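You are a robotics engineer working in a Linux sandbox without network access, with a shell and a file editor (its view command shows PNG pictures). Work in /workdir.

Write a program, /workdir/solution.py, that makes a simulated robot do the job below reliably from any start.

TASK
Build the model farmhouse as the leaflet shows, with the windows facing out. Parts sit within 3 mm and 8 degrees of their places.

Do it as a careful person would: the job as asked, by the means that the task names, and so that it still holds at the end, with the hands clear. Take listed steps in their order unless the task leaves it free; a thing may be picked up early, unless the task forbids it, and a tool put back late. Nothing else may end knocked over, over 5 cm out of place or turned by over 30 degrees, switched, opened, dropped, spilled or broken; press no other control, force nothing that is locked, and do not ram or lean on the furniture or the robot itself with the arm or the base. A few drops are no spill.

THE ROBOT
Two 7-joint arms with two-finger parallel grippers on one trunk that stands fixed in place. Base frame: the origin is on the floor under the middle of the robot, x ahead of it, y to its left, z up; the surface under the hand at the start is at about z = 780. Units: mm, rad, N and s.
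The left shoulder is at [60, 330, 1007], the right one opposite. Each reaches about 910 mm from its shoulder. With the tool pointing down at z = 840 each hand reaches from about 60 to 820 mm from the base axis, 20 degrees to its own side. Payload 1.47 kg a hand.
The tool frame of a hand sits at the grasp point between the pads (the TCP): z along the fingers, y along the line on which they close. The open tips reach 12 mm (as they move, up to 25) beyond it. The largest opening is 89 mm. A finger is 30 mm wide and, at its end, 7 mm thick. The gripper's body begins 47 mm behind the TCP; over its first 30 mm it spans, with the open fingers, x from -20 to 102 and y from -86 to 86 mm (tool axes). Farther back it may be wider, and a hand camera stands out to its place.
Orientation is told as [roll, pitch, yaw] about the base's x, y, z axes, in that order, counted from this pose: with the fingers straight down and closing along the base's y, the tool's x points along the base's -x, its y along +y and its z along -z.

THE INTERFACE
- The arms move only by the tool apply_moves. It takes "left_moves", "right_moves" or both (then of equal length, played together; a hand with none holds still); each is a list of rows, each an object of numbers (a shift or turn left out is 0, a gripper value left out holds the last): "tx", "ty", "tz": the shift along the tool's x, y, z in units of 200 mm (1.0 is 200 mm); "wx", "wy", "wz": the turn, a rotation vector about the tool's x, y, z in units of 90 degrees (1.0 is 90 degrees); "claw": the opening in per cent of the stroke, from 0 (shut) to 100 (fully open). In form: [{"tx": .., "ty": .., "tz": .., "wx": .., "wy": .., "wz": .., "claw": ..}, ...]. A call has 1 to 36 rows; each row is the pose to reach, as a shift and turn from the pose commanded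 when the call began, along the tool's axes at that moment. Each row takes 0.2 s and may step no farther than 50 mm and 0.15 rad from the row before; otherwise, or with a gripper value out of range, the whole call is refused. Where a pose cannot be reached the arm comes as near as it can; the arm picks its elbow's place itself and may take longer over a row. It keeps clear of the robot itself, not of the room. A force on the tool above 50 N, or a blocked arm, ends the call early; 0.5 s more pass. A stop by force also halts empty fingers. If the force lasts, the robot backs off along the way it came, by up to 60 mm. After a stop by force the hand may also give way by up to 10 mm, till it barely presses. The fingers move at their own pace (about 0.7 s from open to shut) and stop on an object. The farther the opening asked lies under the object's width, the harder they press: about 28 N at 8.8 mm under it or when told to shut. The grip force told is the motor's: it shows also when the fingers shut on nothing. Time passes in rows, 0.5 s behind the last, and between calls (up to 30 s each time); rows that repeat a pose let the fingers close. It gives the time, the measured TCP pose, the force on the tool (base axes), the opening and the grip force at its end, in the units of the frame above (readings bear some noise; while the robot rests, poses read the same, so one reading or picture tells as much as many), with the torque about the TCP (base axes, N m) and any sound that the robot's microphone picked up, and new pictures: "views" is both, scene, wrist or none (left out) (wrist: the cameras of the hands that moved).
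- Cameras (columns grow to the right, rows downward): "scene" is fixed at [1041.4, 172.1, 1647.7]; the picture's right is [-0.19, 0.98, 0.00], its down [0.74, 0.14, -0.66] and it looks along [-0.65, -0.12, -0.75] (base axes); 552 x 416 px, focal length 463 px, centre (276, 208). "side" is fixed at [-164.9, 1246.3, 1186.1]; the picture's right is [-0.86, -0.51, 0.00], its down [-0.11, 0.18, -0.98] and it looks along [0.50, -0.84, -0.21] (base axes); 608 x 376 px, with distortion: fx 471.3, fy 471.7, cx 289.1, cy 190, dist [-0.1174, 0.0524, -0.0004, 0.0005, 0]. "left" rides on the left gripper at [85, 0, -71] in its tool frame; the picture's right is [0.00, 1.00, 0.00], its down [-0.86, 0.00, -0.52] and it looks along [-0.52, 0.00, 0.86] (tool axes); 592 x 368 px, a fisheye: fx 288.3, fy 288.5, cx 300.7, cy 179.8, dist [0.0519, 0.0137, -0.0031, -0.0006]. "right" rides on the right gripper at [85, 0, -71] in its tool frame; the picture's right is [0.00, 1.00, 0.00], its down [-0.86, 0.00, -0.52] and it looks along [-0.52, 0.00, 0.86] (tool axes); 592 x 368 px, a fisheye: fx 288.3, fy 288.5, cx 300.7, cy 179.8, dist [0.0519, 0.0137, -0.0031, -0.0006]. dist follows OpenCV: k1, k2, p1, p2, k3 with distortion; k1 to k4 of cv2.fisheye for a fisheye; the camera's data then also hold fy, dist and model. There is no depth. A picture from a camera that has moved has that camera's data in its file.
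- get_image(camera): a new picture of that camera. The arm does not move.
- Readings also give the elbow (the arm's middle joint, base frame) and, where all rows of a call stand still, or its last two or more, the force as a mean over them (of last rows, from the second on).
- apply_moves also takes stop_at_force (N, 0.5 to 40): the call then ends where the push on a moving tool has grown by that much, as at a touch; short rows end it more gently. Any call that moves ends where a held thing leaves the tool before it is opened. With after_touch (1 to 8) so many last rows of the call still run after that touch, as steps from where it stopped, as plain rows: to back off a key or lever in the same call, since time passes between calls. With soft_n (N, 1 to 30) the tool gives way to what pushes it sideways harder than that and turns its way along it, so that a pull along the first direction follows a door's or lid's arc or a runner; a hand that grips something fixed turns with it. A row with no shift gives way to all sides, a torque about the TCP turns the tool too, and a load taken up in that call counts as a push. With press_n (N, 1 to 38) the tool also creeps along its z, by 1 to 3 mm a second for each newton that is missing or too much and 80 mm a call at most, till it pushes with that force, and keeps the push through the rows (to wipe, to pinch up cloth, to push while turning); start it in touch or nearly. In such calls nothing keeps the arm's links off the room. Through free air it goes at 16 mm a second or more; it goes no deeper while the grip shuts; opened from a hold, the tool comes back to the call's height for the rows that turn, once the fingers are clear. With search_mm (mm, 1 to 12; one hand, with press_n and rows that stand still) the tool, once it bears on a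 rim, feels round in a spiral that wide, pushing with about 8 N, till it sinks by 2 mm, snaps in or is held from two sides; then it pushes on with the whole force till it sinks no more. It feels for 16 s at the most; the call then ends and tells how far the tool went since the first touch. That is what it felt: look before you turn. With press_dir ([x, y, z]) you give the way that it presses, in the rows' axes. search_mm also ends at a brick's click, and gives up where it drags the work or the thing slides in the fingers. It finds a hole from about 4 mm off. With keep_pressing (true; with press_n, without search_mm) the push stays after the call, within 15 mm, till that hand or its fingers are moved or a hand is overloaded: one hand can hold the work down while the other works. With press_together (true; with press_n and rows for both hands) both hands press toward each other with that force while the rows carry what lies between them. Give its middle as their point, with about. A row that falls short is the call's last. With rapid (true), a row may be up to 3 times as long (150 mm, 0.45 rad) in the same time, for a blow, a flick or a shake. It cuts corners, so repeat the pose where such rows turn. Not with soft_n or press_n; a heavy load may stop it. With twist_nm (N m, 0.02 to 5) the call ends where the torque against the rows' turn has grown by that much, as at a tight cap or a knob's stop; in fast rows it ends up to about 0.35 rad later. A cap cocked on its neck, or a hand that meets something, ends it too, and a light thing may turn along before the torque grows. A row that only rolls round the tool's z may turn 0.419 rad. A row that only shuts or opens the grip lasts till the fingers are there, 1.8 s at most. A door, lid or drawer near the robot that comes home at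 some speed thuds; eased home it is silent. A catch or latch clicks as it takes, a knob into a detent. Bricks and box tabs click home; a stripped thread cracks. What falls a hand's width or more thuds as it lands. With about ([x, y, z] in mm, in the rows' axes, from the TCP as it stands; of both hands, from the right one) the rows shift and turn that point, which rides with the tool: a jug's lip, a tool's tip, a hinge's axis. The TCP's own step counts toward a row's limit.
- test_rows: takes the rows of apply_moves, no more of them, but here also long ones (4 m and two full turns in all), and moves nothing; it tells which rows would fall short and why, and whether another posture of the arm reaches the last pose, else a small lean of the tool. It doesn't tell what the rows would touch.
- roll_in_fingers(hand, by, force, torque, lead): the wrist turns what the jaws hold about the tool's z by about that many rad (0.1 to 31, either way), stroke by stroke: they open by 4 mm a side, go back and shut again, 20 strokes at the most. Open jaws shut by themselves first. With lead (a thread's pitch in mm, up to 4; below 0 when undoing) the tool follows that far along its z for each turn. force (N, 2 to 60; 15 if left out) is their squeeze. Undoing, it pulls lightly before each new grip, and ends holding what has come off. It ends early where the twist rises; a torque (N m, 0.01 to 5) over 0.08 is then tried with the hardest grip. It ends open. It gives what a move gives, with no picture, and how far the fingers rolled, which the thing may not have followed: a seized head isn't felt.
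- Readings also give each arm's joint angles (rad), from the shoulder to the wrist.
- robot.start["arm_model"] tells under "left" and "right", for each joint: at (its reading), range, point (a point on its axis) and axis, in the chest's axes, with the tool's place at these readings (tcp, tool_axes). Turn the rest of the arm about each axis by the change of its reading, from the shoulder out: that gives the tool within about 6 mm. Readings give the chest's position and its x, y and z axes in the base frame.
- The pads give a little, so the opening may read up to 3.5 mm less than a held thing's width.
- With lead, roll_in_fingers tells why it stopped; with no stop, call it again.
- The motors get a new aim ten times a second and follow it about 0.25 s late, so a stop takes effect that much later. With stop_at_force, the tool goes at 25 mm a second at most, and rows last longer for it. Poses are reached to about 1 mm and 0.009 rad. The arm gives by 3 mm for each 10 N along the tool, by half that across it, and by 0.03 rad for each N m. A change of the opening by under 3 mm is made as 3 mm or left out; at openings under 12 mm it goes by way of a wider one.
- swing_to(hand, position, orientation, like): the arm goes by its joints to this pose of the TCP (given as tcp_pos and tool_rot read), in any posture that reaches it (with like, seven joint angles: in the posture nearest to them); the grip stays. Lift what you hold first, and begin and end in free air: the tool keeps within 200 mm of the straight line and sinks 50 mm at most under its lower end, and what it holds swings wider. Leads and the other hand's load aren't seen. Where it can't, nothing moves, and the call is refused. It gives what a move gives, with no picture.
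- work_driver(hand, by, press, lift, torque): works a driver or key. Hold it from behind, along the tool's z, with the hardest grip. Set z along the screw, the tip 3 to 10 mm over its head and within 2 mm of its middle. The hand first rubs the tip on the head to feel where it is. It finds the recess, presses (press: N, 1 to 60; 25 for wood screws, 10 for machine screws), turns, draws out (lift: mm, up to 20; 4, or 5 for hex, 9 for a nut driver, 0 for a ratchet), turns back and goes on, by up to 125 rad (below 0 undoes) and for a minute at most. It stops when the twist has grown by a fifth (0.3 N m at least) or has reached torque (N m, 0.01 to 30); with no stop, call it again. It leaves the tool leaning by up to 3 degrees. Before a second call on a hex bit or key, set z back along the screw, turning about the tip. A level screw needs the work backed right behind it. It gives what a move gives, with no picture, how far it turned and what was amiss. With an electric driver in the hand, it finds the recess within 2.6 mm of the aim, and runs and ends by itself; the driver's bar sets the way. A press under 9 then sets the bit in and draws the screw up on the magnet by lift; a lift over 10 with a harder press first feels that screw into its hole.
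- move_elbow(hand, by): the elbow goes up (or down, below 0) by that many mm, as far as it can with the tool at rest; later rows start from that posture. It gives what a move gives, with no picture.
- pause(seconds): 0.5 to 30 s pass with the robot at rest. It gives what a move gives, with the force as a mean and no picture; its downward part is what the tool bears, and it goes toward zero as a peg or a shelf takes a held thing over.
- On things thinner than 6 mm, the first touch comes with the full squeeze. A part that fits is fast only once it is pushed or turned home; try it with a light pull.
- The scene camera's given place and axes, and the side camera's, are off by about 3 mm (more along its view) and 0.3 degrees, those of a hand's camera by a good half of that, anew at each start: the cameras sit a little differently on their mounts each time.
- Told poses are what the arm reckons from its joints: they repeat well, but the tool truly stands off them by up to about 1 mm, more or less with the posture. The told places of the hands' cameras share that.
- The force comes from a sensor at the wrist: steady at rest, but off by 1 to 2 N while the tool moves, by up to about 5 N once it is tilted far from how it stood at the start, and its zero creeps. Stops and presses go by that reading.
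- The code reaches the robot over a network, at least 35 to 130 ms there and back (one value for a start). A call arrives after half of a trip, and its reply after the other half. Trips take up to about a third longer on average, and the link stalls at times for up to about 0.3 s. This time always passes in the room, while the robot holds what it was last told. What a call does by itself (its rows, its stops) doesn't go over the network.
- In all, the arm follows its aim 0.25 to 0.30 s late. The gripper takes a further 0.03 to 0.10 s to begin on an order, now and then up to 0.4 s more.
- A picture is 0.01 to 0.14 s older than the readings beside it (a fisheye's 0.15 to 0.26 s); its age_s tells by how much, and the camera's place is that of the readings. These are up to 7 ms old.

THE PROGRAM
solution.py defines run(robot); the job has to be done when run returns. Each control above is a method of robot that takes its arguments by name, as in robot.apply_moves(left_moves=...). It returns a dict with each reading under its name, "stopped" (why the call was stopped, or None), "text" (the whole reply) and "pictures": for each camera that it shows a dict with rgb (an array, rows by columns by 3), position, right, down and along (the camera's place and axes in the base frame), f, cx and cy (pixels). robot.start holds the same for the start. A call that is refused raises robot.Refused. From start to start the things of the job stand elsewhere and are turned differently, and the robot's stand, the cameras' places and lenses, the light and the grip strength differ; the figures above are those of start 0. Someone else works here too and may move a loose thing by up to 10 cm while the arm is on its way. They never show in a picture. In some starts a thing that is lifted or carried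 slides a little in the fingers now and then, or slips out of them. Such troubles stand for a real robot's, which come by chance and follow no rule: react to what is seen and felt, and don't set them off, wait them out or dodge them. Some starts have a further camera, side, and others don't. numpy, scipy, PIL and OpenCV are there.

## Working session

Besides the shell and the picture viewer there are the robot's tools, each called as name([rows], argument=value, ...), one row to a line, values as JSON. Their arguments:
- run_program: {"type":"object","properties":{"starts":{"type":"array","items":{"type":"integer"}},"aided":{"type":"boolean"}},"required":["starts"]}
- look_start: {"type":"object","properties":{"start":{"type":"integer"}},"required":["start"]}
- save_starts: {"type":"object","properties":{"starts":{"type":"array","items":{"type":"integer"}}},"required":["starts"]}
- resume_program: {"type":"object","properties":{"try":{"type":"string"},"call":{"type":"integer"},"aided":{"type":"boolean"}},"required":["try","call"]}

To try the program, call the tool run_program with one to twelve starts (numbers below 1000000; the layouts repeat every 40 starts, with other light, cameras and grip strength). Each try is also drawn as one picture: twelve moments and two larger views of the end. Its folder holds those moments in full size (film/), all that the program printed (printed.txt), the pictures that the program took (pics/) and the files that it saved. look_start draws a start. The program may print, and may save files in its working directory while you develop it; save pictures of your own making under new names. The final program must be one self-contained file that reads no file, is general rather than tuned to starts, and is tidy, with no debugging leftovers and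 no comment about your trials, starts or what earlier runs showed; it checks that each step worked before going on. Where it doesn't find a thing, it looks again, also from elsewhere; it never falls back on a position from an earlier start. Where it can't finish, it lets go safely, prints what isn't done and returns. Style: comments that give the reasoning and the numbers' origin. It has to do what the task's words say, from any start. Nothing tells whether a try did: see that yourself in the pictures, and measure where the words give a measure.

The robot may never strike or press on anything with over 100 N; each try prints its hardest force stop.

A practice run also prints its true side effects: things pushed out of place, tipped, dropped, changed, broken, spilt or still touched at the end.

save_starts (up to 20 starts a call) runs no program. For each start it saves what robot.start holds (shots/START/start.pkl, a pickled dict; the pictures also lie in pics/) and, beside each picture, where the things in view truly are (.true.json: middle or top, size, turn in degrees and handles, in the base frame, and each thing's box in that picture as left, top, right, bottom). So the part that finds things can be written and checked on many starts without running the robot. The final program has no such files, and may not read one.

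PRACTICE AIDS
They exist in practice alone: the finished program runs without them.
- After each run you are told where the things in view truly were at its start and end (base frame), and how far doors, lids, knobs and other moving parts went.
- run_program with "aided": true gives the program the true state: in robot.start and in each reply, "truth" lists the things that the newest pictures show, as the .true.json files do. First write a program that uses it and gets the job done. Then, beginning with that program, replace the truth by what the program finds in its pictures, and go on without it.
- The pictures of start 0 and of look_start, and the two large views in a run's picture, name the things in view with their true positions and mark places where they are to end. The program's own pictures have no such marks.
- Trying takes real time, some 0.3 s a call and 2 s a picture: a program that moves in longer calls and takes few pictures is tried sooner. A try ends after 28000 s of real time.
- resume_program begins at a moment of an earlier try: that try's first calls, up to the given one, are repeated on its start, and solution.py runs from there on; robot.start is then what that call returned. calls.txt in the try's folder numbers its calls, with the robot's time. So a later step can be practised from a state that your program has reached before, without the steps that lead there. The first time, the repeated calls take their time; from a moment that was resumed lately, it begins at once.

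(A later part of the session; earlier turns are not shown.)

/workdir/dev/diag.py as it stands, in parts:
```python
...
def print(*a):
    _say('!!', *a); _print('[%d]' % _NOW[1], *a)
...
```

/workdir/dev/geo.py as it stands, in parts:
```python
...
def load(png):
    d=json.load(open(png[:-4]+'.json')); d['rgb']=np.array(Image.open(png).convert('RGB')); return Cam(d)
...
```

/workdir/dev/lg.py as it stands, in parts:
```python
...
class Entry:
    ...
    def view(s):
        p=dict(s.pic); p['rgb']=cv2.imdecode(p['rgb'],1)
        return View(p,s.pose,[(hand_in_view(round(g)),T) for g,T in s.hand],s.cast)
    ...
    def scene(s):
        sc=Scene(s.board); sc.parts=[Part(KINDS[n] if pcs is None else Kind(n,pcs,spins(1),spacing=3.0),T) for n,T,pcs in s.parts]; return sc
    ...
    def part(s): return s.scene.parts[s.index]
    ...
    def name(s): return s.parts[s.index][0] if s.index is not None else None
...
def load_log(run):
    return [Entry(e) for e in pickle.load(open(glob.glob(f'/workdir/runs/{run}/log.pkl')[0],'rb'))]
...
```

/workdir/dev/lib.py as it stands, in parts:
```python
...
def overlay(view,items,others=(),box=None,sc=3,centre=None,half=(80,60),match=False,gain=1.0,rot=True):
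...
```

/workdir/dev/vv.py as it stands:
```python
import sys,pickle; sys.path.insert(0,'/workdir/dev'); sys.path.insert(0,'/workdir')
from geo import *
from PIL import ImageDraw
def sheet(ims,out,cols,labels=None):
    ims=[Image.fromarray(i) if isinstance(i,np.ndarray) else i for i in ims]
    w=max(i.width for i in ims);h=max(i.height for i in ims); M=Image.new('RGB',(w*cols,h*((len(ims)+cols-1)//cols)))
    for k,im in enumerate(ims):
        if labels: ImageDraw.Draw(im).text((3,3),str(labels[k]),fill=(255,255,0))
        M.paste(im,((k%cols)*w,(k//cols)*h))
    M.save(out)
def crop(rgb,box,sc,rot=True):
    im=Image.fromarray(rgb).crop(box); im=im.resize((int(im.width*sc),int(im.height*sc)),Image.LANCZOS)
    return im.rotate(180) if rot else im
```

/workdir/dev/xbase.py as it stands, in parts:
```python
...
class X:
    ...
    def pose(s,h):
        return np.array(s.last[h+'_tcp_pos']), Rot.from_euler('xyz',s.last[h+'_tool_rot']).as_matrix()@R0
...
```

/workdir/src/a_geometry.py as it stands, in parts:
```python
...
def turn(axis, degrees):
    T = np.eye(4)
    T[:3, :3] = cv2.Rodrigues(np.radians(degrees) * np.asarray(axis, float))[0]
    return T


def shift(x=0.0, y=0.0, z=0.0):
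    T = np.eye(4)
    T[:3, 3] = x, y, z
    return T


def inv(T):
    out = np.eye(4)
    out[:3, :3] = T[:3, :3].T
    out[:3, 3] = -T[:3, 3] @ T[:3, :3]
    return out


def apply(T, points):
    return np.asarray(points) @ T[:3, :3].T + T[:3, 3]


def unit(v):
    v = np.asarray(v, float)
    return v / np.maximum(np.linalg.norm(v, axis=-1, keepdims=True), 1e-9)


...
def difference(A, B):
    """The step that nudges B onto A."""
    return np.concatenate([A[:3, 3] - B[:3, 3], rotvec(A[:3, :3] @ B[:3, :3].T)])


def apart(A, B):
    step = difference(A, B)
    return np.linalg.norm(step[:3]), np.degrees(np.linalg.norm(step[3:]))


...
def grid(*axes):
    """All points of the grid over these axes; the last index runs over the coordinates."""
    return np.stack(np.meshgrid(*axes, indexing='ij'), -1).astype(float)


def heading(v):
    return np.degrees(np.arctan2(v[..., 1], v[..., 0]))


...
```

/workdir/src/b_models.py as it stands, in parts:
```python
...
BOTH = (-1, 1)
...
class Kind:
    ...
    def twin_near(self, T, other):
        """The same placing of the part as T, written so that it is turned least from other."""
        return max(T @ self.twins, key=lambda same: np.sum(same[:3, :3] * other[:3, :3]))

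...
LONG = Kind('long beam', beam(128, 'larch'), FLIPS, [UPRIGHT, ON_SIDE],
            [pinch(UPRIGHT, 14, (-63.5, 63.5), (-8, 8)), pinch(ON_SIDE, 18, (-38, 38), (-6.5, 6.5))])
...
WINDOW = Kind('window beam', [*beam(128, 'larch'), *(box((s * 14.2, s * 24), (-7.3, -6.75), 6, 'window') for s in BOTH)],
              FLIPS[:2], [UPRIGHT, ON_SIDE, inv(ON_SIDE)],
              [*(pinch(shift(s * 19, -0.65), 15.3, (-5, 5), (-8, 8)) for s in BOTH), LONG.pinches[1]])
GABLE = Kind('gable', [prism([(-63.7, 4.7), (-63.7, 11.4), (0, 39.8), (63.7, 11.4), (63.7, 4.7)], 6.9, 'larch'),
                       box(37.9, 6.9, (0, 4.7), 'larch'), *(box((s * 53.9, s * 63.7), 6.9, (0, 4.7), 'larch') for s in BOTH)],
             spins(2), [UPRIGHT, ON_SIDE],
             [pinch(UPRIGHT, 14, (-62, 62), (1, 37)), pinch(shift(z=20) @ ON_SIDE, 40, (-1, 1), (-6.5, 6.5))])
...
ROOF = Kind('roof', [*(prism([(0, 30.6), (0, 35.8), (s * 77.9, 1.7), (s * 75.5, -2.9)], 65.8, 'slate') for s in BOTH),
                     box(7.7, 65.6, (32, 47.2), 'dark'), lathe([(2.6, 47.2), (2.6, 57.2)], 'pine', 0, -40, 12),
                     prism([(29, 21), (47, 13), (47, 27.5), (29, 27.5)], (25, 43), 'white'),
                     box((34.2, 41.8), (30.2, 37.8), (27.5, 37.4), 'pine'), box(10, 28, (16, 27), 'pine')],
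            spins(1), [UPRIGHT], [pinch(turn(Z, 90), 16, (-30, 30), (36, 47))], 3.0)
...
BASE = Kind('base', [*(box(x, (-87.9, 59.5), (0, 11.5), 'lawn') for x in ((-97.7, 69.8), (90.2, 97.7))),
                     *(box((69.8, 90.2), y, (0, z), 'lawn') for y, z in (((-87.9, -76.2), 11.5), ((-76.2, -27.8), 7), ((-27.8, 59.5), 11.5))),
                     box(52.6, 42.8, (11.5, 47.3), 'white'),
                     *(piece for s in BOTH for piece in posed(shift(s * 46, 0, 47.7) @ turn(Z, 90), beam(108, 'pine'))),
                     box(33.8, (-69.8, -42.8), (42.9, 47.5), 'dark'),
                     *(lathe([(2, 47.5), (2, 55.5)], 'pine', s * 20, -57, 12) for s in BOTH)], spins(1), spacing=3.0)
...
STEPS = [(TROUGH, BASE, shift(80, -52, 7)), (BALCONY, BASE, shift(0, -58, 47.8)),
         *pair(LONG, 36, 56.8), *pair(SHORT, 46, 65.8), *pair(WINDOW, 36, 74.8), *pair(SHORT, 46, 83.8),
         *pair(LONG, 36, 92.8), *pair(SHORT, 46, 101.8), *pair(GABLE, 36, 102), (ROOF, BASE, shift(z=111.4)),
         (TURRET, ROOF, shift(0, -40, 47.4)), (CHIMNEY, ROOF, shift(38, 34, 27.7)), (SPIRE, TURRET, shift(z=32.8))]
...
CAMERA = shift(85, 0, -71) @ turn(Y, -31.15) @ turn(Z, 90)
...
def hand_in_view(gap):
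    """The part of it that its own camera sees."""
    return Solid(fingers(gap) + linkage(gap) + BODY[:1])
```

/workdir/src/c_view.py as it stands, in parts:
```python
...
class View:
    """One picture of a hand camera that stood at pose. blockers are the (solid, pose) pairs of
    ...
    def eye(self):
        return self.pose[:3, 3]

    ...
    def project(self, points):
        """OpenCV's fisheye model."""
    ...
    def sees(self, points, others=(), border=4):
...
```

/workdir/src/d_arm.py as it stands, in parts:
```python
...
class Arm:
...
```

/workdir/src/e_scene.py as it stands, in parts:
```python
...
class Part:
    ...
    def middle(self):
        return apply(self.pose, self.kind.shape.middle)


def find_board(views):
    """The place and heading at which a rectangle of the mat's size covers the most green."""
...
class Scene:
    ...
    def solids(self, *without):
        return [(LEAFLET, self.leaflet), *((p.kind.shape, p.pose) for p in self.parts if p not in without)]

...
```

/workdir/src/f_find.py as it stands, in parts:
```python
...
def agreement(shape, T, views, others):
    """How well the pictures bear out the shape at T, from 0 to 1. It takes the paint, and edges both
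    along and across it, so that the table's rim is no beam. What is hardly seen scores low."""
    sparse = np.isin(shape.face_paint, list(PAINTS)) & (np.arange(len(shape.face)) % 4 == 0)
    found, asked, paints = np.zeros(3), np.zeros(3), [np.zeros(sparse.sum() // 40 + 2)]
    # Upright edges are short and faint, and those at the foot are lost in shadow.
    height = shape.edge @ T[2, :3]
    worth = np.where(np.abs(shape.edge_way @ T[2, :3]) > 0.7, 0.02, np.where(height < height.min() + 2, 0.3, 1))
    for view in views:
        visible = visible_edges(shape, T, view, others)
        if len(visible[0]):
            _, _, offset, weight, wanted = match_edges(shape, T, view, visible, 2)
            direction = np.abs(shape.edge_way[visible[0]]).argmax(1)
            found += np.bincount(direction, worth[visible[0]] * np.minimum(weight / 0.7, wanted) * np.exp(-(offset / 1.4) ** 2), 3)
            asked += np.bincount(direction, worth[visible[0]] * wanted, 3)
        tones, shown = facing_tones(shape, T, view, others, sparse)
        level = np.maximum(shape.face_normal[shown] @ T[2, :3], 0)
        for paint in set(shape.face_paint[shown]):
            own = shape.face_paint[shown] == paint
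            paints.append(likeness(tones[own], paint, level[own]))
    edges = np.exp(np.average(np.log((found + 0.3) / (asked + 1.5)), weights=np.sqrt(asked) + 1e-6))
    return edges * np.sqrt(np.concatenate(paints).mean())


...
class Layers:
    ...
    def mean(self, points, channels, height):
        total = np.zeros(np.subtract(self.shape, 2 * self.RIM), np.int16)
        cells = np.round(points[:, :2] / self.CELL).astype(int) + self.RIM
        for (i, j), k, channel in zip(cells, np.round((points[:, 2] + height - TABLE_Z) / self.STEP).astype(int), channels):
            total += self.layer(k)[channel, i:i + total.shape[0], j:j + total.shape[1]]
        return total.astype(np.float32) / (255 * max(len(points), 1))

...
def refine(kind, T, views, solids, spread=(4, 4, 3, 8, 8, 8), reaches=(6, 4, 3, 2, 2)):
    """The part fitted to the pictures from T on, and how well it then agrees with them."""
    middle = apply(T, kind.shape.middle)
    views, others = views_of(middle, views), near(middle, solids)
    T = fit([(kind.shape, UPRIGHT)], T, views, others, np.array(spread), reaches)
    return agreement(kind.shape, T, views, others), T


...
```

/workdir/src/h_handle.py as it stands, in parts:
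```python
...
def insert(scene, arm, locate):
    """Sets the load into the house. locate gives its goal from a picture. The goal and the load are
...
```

View /tmp/a.png

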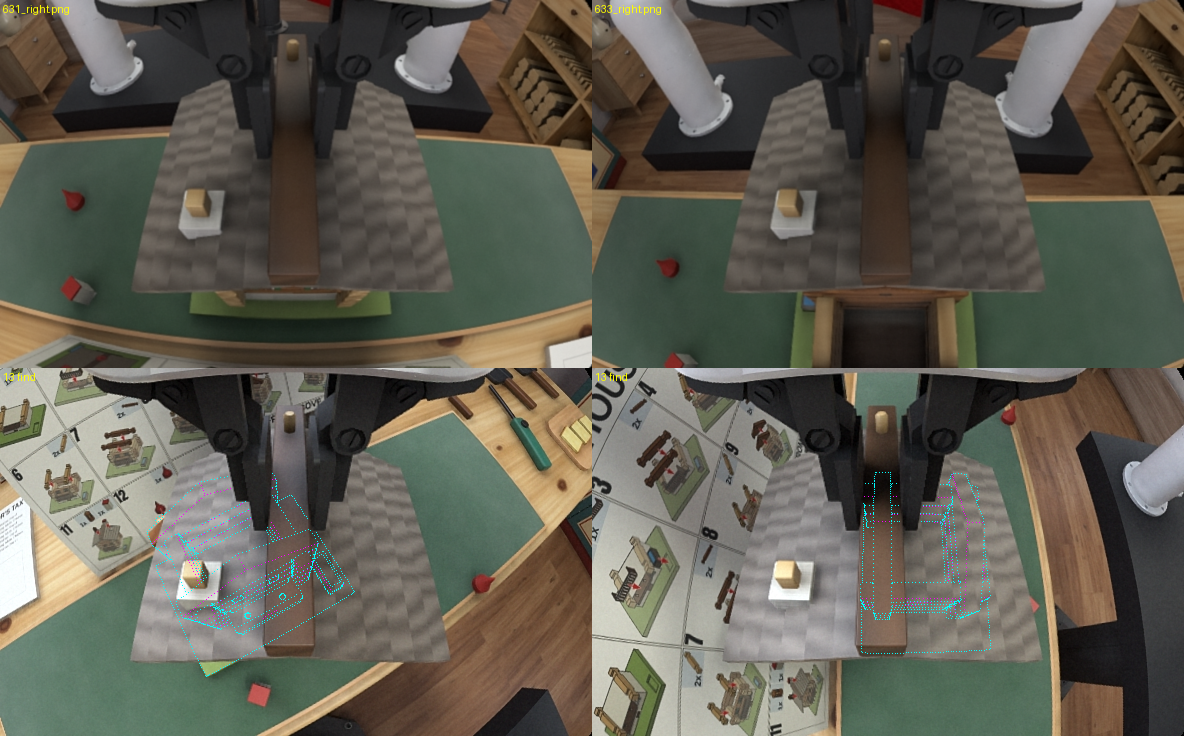

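```bash
cd /workdir && sed -i 's|\[np.zeros(sparse.sum() // 40 + 2)\]|[np.zeros(min(sparse.sum() // 40, 8) + 2)]|' src/f_find.py && cat > /tmp/t1.py <<'E'
import sys; sys.path.insert(0,'/workdir/dev')
from lg import *
rng=np.random.default_rng(0)
for run in ('013_start0','013_start13','014_start15','014_start16'):
    L=[e for e in load_log(run) if e.what in('confirm','track') and e.name in('house','base')]
    L=[e for e in L if any(n=='roof' and T[2,3]>880 for n,T,_ in e.parts)][:6]
    good=[];bad=[]
    for e in L:
        h=e.part; so=e.scene.solids(h)
        good.append(refine(h.kind,h.pose,[e.view],so,(2,2,1.5,.3,.3,1))[0])
        b=[]
        for d in (8,20,40,60,90):
            a=rng.uniform(0,360); T=shift(*d*apply(turn(Z,a),X))@h.pose
            s,U=refine(h.kind,T,[e.view],so,(2,2,1.5,.3,.3,1)); b.append(s if apart(U,h.pose)[0]>2 else 0)
        bad.append(max(b))
    print(run,np.round(good,2),np.round(bad,2))
E
python /tmp/t1.py; grep -B3 -A22 "held thing left" runs/014_start16/diag.txt | cut -c1-140 | head -24
```

```text
013_start0 [0.41 0.49 0.37] [0.12 0.14 0.17]
013_start13 [0.39 0.46 0.4  0.39 0.44 0.41] [0.2  0.18 0.03 0.21 0.1  0.04]
014_start15 [0.5  0.62 0.66] [0.23 0.36 0.21]
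014_start16 [0.58 0.62 0.68] [0.22 0.31 0.19]
[ 329|155] GRASP left short beam at 570 270 798 cost 0.5 gap 22 tilt 0/1 lean 0 tip 0 0 -7 -> 515 97 873 real 625
[ 333|157]   confirm short beam 0.71 0.0 0.7 1.4 / 0.2 -0.0 -0.1
[ 338|159]   lower 0.7 off 0.4 0.5 0.0 / -0.2 0.0 -0.1 F 0.1 -0.2 0.1 -
[ 342|163]   STOPPED stopped in row 7 (left hand): the held thing left the tool; the commanded pose is now the measured one
[ 342|163] !! the left arm was stopped on its way (stopped in row 7 (left hand): the held thing left the tool; the commanded pose is now the
[ 353|170] FIND 3 views; missing []
[ 353|170] GRASP left short beam at 557 228 798 cost 0.4 gap 22 tilt 0/1 lean 0 tip 0 0 -7 -> 515 97 873 real 661
[ 358|172]   confirm short beam 0.69 0.6 1.0 0.9 / 0.2 -0.1 -0.2
[ 362|174]   lower 0.0 off 0.2 -0.5 0.0 / -0.4 -0.2 0.4 F 0.0 0.0 0.2 -
[ 369|178]   load 0.50 -0.3 0.0 0.8 / 0.0 0.2 0.0 gap 14.0
[ 369|178]   track 0.52 -0.0 0.0 -0.0 / 0.0 0.0 -0.0
[ 371|179]   load 0.52 0.0 -0.0 -0.0 / -0.0 0.0 0.0 gap 14.0
[ 371|179]   track 0.51 -0.1 0.2 -0.1 / 0.0 -0.0 0.1
[ 376|181]   peck 0.5 tool-xy 0.5 0.2 yaw -0.0 row 16
[ 380|184]   track 0.51 0.0 -0.2 -0.0 / 0.0 0.0 -0.1
[ 380|184]   confirm short beam 0.64 0.2 0.0 -0.0 / 0.2 -0.8 0.1
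[ 380|184] PLACED short beam seen off by -0.0 0.6 0.5 / 0.8 0.0 0.2 house 514.9 50.1 789.7 -90.0
[ 380|184] GRASP left long beam at 412 403 798 cost 0.9 gap 22 tilt 0/1 lean 0 tip 0 0 -7 -> 480 50 883 real 709
[ 384|186]   confirm long beam 0.62 0.8 0.6 0.9 / 0.0 -0.4 -0.1
[ 388|188]   lower -0.2 off -0.1 -0.3 0.0 / 0.0 0.1 -0.4 F 0.0 -0.1 0.4 -
[ 395|192]   load 0.48 0.5 -0.1 -0.2 / -0.0 0.6 0.1 gap 14.0
[ 395|192]   track 0.45 0.0 0.0 0.0 / 0.0 -0.1 -0.0
[ 398|193]   load 0.49 -0.5 0.0 0.5 / -0.0 -0.3 0.0 gap 14.0
[ 398|193]   track 0.45 0.5 -0.1 0.1 / 0.1 -0.1 -0.1
```

```bash
cd /workdir && cat > dev/pk.py <<'E'
import sys; sys.path.insert(0,'/workdir/dev')
from lib import *
def seqs(pats):
    for pat in pats:
        for f in sorted(glob.glob(f'/workdir/runs/{pat}/pecks.pkl')):
            P=pickle.load(open(f,'rb'))
            for step,g in itertools.groupby(P,key=lambda p:p['step']):
                yield f.split('/')[3],step,list(g)
def off(p):
    o=difference(p['pose'],p['aim']); a=p['aim']
    return np.r_[o[:2]@np.array([unit(a[:2,0]),unit(a[:2,1])]).T, np.degrees(o[5])]
if __name__=='__main__':
    first=[]
    for run,step,g in seqs(sys.argv[1:]):
        first.append(off(g[0]))
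        if len(g)>1:
            hx=g[0]['house'][:2,:2].T@unit(g[0]['aim'][:2,0])
            print(run[4:],step,g[0]['kind'][:5],g[0]['arm'][0],'toolx@house %4.0f'%heading(hx),' | '.join('%.1f,%.1f,%.1f h%.1f'%(*off(p),p['height']) for p in g))
    first=np.array(first); print('first attempts',len(first),first.mean(0).round(2),first.std(0).round(2))
E
python dev/pk.py '014_*'
```

```text
start0 0 troug l toolx@house    0 0.4,0.1,0.2 h3.9 | 0.5,0.5,-0.3 h1.0
start0 6 windo l toolx@house    0 -0.1,-0.1,0.3 h2.5 | -0.8,-0.1,0.1 h2.6 | -0.8,0.6,0.1 h0.5
start0 9 short r toolx@house  -90 -0.5,1.2,0.1 h4.4 | 1.6,-0.3,0.1 h0.8
start0 13 short l toolx@house   90 0.1,-0.2,0.2 h3.8 | -0.9,-0.1,-0.3 h4.4 | -0.5,0.5,0.1 h1.0
start13 3 long  r toolx@house    0 0.4,-0.4,-0.0 h4.6 | 1.1,-0.3,0.1 h3.9 | -0.1,-0.2,-0.0 h4.4 | 0.1,0.1,-0.1 h3.9 | -0.4,0.1,-0.0 h4.6 | -0.0,-0.4,0.1 h4.2 | 0.7,0.5,0.1 h1.1
start13 5 short r toolx@house   90 0.1,-1.2,0.2 h3.0 | -0.3,0.4,-0.2 h3.0 | -0.5,0.7,-0.2 h-0.0
start13 6 windo r toolx@house  180 -0.6,0.3,0.1 h2.8 | 1.4,-0.5,0.1 h4.0 | 0.3,-0.5,0.1 h4.1 | -0.3,0.7,-0.4 h4.1 | -0.5,0.4,0.1 h4.0 | 0.9,-1.1,0.1 h1.3
start13 10 long  l toolx@house   -0 -0.8,-0.6,0.1 h3.9 | 1.2,0.2,0.1 h5.5 | 0.4,-0.8,0.1 h3.9 | -0.1,0.4,-0.4 h1.1
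start15 5 short l toolx@house   90 0.6,-0.1,0.1 h3.0 | -0.1,0.1,-0.4 h3.1 | -0.3,1.6,0.1 h4.0 | -0.0,-0.8,0.1 h2.8 | 1.1,-0.6,0.1 h0.3
start15 11 long  l toolx@house   -0 0.1,-0.6,0.1 h3.4 | -0.5,0.3,0.2 h2.9 | -0.6,0.9,0.1 h3.2 | 0.6,-0.7,-0.4 h4.4 | 0.9,-0.5,0.2 h0.5
start15 12 short r toolx@house  -90 0.0,-0.4,-0.2 h2.3 | 1.0,-0.1,-0.2 h-0.6
start15 17 turre r toolx@house -150 -0.6,-0.1,0.1 h8.5 | 1.5,-0.4,0.1 h9.3 | -0.2,-0.5,0.0 h8.4 | 0.5,0.9,0.1 h9.2 | -1.3,0.6,-0.3 h-0.5
start16 3 long  l toolx@house    0 0.3,-0.4,0.0 h3.0 | -0.3,0.4,-0.0 h-0.2
first attempts 72 [ 0.03 -0.05  0.03] [0.4  0.41 0.17]
```

```bash
cd /workdir && cat > dev/seat.py <<'E'
import sys; sys.path.insert(0,'/workdir/dev')
from lg import *
def placed(run):
    L=load_log(run)
    for i,e in enumerate(L):
        if e.what=='confirm' and i and L[i-1].what=='track' and L[i-1].call==e.call and (i+1==len(L) or L[i+1].step>e.step): yield e
if __name__=='__main__':
  for run in sys.argv[1:]:
    out=[]
    for e in placed(run):
        kind,parent,place=STEPS[e.step]
        if parent is not BASE: continue
        house=[p for p in e.scene.parts if p.kind.name in('house','base')][0]; part=e.part; goal=kind.twin_near(house.pose@place,part.pose)
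        so=e.scene.solids(part); ends=np.array([[-46,0,0],[46,0,0]]) if kind in(LONG,WINDOW,GABLE,ROOF) else np.array([[-36,0,0],[36,0,0]])
        res=[]
        for T0 in (goal, goal@shift(z=0)@turn(Y,3.3)+shift(z=2.2)-np.eye(4), goal@turn(Y,-3.3)+shift(z=2.2)-np.eye(4), shift(z=4.5)@goal):
            s,T=refine(kind,T0,[e.view],so,(1.5,1.5,2,1,3,1.5),(4,3,2,2)); res.append((s,(apply(T,ends)-apply(goal,ends))[:,2]))
        print(run[4:],e.step,kind.name[:6],' | '.join('%.2f %4.1f %4.1f'%(s,*d) for s,d in res))
E
python dev/seat.py 014_start13 014_start15 | cut -c1-100
```

```text
start13 0 trough 0.47  1.6  1.7 | 0.44  3.0  0.4 | 0.25 -0.5  5.4 | 0.20  2.5  4.8
start13 1 balcon 0.62  0.4  0.5 | 0.47  1.8 -0.4 | 0.50 -0.2  1.5 | 0.29  2.8  2.4
start13 2 long b 0.62  0.9  1.4 | 0.60  1.0  0.3 | 0.61  1.2  4.2 | 0.63  1.1  2.3
start13 3 long b 0.65  1.0  0.7 | 0.62  4.7  1.1 | 0.62 -2.3  1.1 | 0.62  2.3  1.1
start13 4 short  0.71  0.3 -0.3 | 0.58  2.6 -0.6 | 0.71  0.5  0.4 | 0.57  3.2  0.3
start13 5 short  0.71  0.1 -0.1 | 0.70  0.4  0.2 | 0.70  0.3  0.7 | 0.69  0.6  1.1
start13 6 window 0.59  0.9  1.2 | 0.45  4.8  0.7 | 0.50 -0.0  2.4 | 0.57  2.1  1.7
start13 7 window 0.55 -1.0 -1.6 | 0.49  3.1 -1.6 | 0.46 -0.4  4.2 | 0.46  2.0  2.3
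start13 8 short  0.68  1.0  0.0 | 0.64  2.1  0.3 | 0.58  1.3  1.8 | 0.64  2.4  1.3
start13 9 short  0.71 -0.6 -0.2 | 0.70  0.2  0.2 | 0.71 -0.4 -0.0 | 0.70  0.4  0.3
start13 10 long b 0.65  1.2  1.3 | 0.62  5.5  1.6 | 0.64 -1.8  1.6 | 0.65  2.3  1.6
start13 11 long b 0.60 -0.3  0.3 | 0.48  4.9 -0.6 | 0.44 -0.4  3.8 | 0.36  5.2  1.9
start13 12 short  0.68 -0.6  0.4 | 0.64  0.6  0.7 | 0.56 -0.5  3.2 | 0.53  0.4  3.4
start13 13 short  0.71 -0.8 -0.3 | 0.55  0.3 -1.4 | 0.55 -1.9  3.5 | 0.54 -0.9  3.8
start13 14 gable 0.60  1.4  1.0 | 0.60  2.1 -1.3 | 0.58 -0.1  3.6 | 0.60  1.3  1.8
start13 15 gable 0.63 -0.7 -0.6 | 0.33  3.0 -1.7 | 0.58 -1.5  2.4 | 0.60 -0.9  0.2
start15 0 trough 0.49  1.6  1.6 | 0.27  4.7 -0.0 | 0.47  0.2  2.9 | 0.26  3.9  2.3
start15 1 balcon 0.58  0.5  0.7 | 0.53  1.6  0.1 | 0.53 -0.1  2.2 | 0.26  2.7  3.2
start15 2 long b 0.56 -0.3 -0.2 | 0.50  1.8  0.2 | 0.41  0.2  5.5 | 0.39  1.5  5.1
start15 3 long b 0.59 -0.4 -0.6 | 0.43  6.2  0.0 | 0.47 -0.9  2.5 | 0.32  5.2  2.2
start15 4 short  0.68  0.4  0.4 | 0.67  0.6  0.7 | 0.65  0.4  1.1 | 0.46  3.1  1.1
start15 5 short  0.65  0.1  0.5 | 0.65  0.2  0.6 | 0.50 -0.6  2.3 | 0.44  3.5  1.0
start15 6 window 0.55  0.9  1.6 | 0.43  7.3  1.6 | 0.42  0.2  5.3 | 0.37  7.6  4.8
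start15 7 window 0.49  1.3  0.5 | 0.46  3.8  1.1 | 0.29  0.2  6.7 | 0.47  2.5  1.1
start15 8 short  0.63 -0.1  0.2 | 0.63  0.8  0.5 | 0.45 -0.8  3.0 | 0.42  0.1  2.6
start15 9 short  0.63  0.1  0.1 | 0.62  0.8  0.4 | 0.60  0.0  0.5 | 0.46  0.5  2.4
start15 10 long b 0.61 -0.2  0.0 | 0.45  5.3  0.3 | 0.54  0.1  2.2 | 0.42  5.2  1.9
start15 11 long b 0.53  0.7  1.2 | 0.43  4.2  0.6 | 0.37  0.1  4.4 | 0.35  3.2  2.7
start15 12 short  0.63  0.9  0.7 | 0.48  2.6  0.5 | 0.48  0.7  3.7 | 0.28  2.4  4.1
start15 13 short  0.68 -0.3  0.1 | 0.68  0.9  0.5 | 0.68  0.1  0.4 | 0.67  1.5  0.8
start15 14 gable 0.56 -0.1 -0.2 | 0.53  4.3 -0.3 | 0.32 -0.8  4.4 | 0.44  2.2  0.8
start15 15 gable 0.64  0.4  0.3 | 0.61  5.3  0.1 | 0.52 -0.2  2.7 | 0.60  1.2  0.8
start15 16 roof 0.58 -0.4 -0.0 | 0.36  1.3 -0.9 | 0.57 -0.6  0.3 | 0.57 -0.3  0.1
```

```bash
cd /workdir && ls runs/014_start16/film runs/004_start0 runs/004_start0/pics | head -60; ls runs/002_start1/pics | head -30
```

```text
runs/004_start0:
calls.txt
film
film.png
pics
printed.txt
solution.py

runs/004_start0/pics:
000_left.json
000_left.png
000_right.json
000_right.png
000_scene.json
000_scene.png
000_side.json
000_side.png
005_right.json
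005_right.png
007_right.json
007_right.png
009_right.json
009_right.png
011_right.json
011_right.png
014_right.json
014_right.png
016_right.json
016_right.png
018_right.json
018_right.png
021_right.json
021_right.png
023_right.json
023_right.png
025_right.json
025_right.png
028_right.json
028_right.png
030_right.json
030_right.png
032_right.json
032_right.png
034_right.json
034_right.png
037_right.json
037_right.png
038_scene.json
038_scene.png

runs/014_start16/film:
00_0s.png
01_23s.png
02_50s.png
03_107s.png
04_137s.png
05_169s.png
06_213s.png
07_264s.png
08_333s.png
000_left.json
000_left.png
000_right.json
000_right.png
000_scene.json
000_scene.png
000_side.json
000_side.png
```

```bash
cd /workdir && rm -f /tmp/a.png; python - <<'E'
import sys; sys.path.insert(0,'dev')
from lib import *
import json
# rectify the leaflet from the best wrist pictures of run 004
class R: start=pickle.load(open('/workdir/shots/0/start.pkl','rb'))
arms=[Arm(R,h) for h in('left','right')]; sc=Scene(find_board([a.view for a in arms]))
pts=apply(sc.leaflet,grid(0,np.arange(220,-220,-0.33),np.arange(305,-5,-0.33))[0].transpose(1,0,2))
best=np.zeros(pts.shape[:2]); out=np.zeros((*pts.shape[:2],3),np.float32)
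for f in sorted(glob.glob('runs/004_start0/pics/*right.json')):
    d=json.load(open(f)); d['rgb']=np.array(Image.open(f[:-4]+'png').convert('RGB'))
    T=np.eye(4); T[:3,0]=d['right']; T[:3,1]=d['down']; T[:3,2]=d['along']; T[:3,3]=d['position']
    tool=T@inv(CAMERA); v=View(d,T@arms[1].mount,[(hand_in_view(89),tool)])
    ray=v.eye-pts; dist=np.linalg.norm(ray,axis=-1); w=np.abs(unit(ray)@sc.leaflet[:3,0])**.5/dist*v.sees(pts.reshape(-1,3)).reshape(dist.shape)
    im=cv2.remap(v.rgb.astype(np.float32),v.project(pts).astype(np.float32),None,cv2.INTER_CUBIC)
    m=w>best; out[m]=im[m]; best[m]=w[m]
Image.fromarray(np.clip(out*1.2,0,255).astype(np.uint8)).save('/tmp/a.png'); Image.open('/tmp/a.png').save('pics/leaflet.png')
E
```

```text
(no output)
```

View /tmp/a.png

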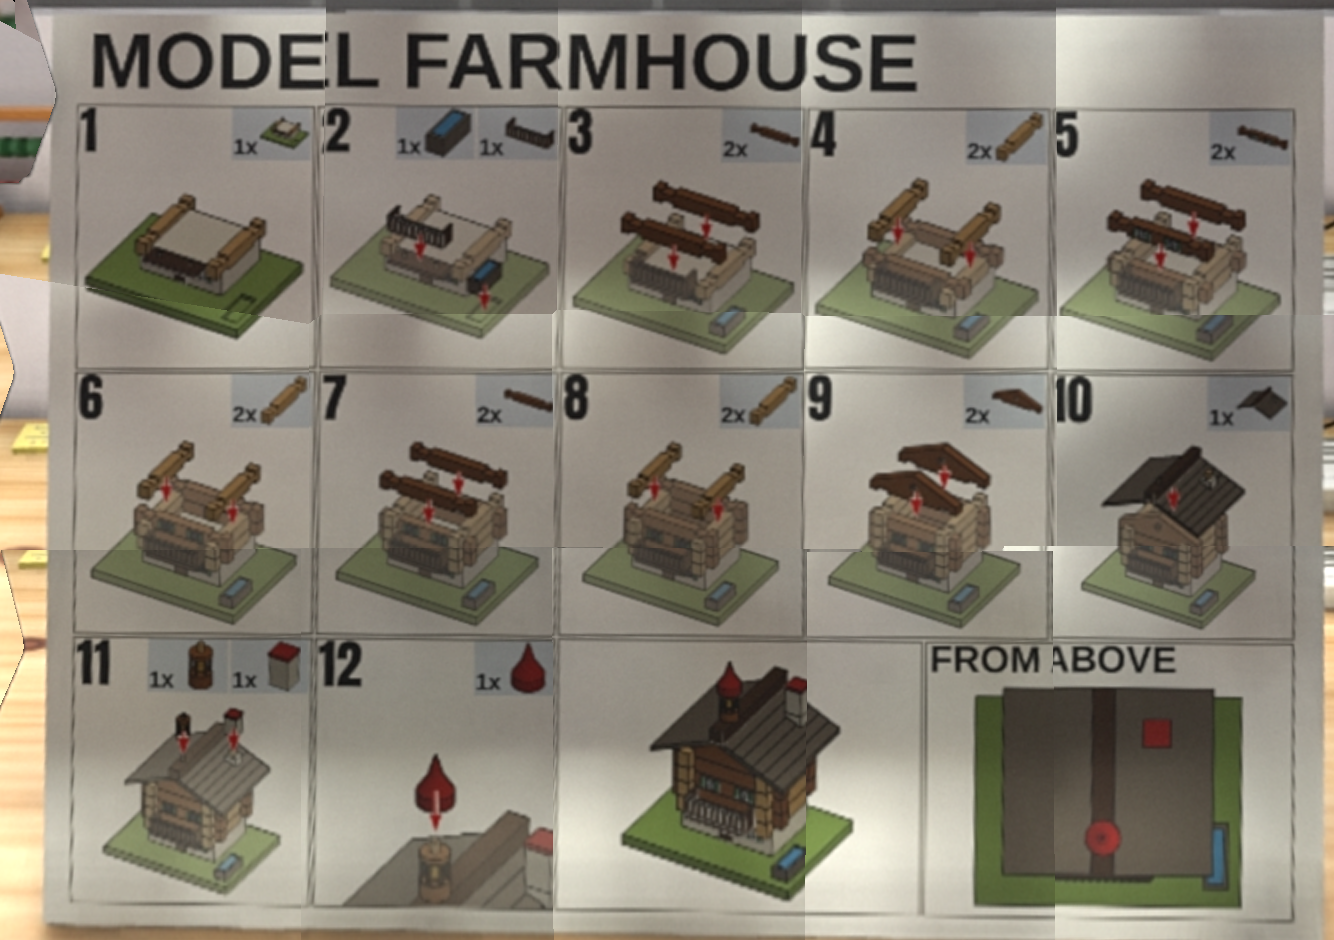

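```bash
cd /workdir && rm -f /tmp/a.png; python - <<'E'
import sys; sys.path.insert(0,'dev')
from lg import *
ims=[];lab=[]
for run in ('014_start15','014_start16'):
    L=load_log(run)
    for e in L:
        if e.name=='turret' and e.what in('confirm','load'):
            ims.append(overlay(e.view,[],centre=e.part.middle,half=(55,55),sc=2.5,gain=1.5)); lab.append(f'{run[9:]} {e.call} {e.what}')
    e=[e for e in L if e.name=='spire'][-1]; ims.append(overlay(e.view,[],centre=e.part.middle-[0,0,25],half=(55,55),sc=2.5,gain=1.5)); lab.append('spire')
im=Image.open('pics/leaflet.png')
for b in ((170,635,235,700),(405,835,470,900),(690,655,770,735),(150,700,215,765),(855,430,1000,520)):
    ims.append(im.crop(b).resize((275,275),Image.BICUBIC).point(lambda v:min(255,v*1.5))); lab.append('leaflet')
sheet(ims,'/tmp/a.png',5,lab)
E
```

```text
(no output)
```

View /tmp/a.png

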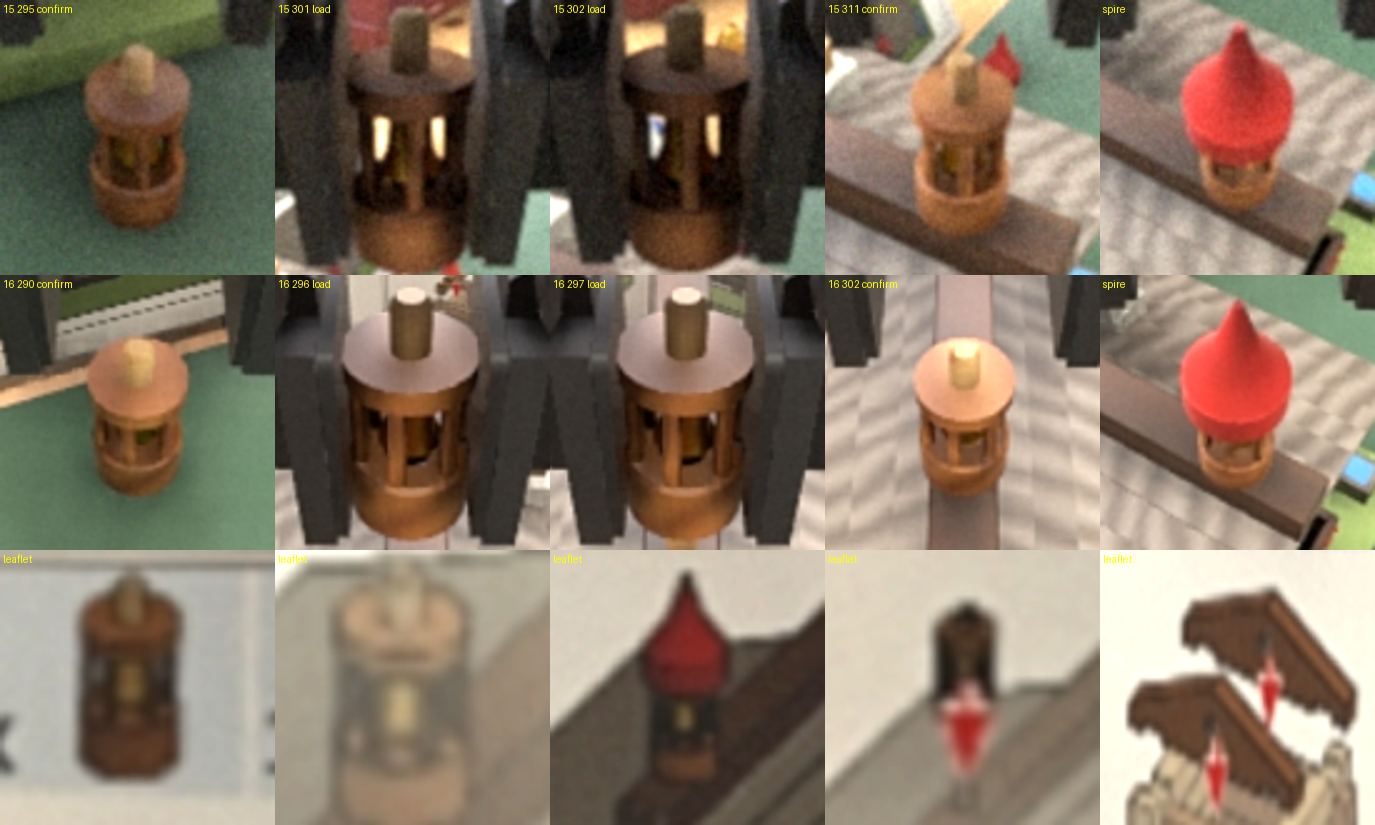

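```bash
cd /workdir && rm -f /tmp/a.png; python - <<'E'
import sys; sys.path.insert(0,'dev')
from lg import *
ims=[];lab=[]
for run in ('014_start15','014_start16','014_start13'):
    L=load_log(run); F=[e for e in L if e.what=='find'][:12]; e0=[e for e in L if e.what=='confirm'][0]
    for g in [p for p in e0.scene.parts if p.kind is GABLE]:
        for s in BOTH:
            c=apply(g.pose,[0,s*7,22]); n=s*g.pose[:3,1]
            e=max(F,key=lambda e:(unit(e.view.eye-c)@n)/np.linalg.norm(e.view.eye-c)**2*e.view.sees(c[None],border=20)[0])
            ims.append(overlay(e.view,[],centre=c,half=(45,35),sc=2.5,gain=1.5)); lab.append(f'{run[9:]} {g.middle[1]:.0f} {s} cos {unit(e.view.eye-c)@n:.2f}')
sheet(ims,'/tmp/a.png',6,lab)
E
```

```text
(no output)
```

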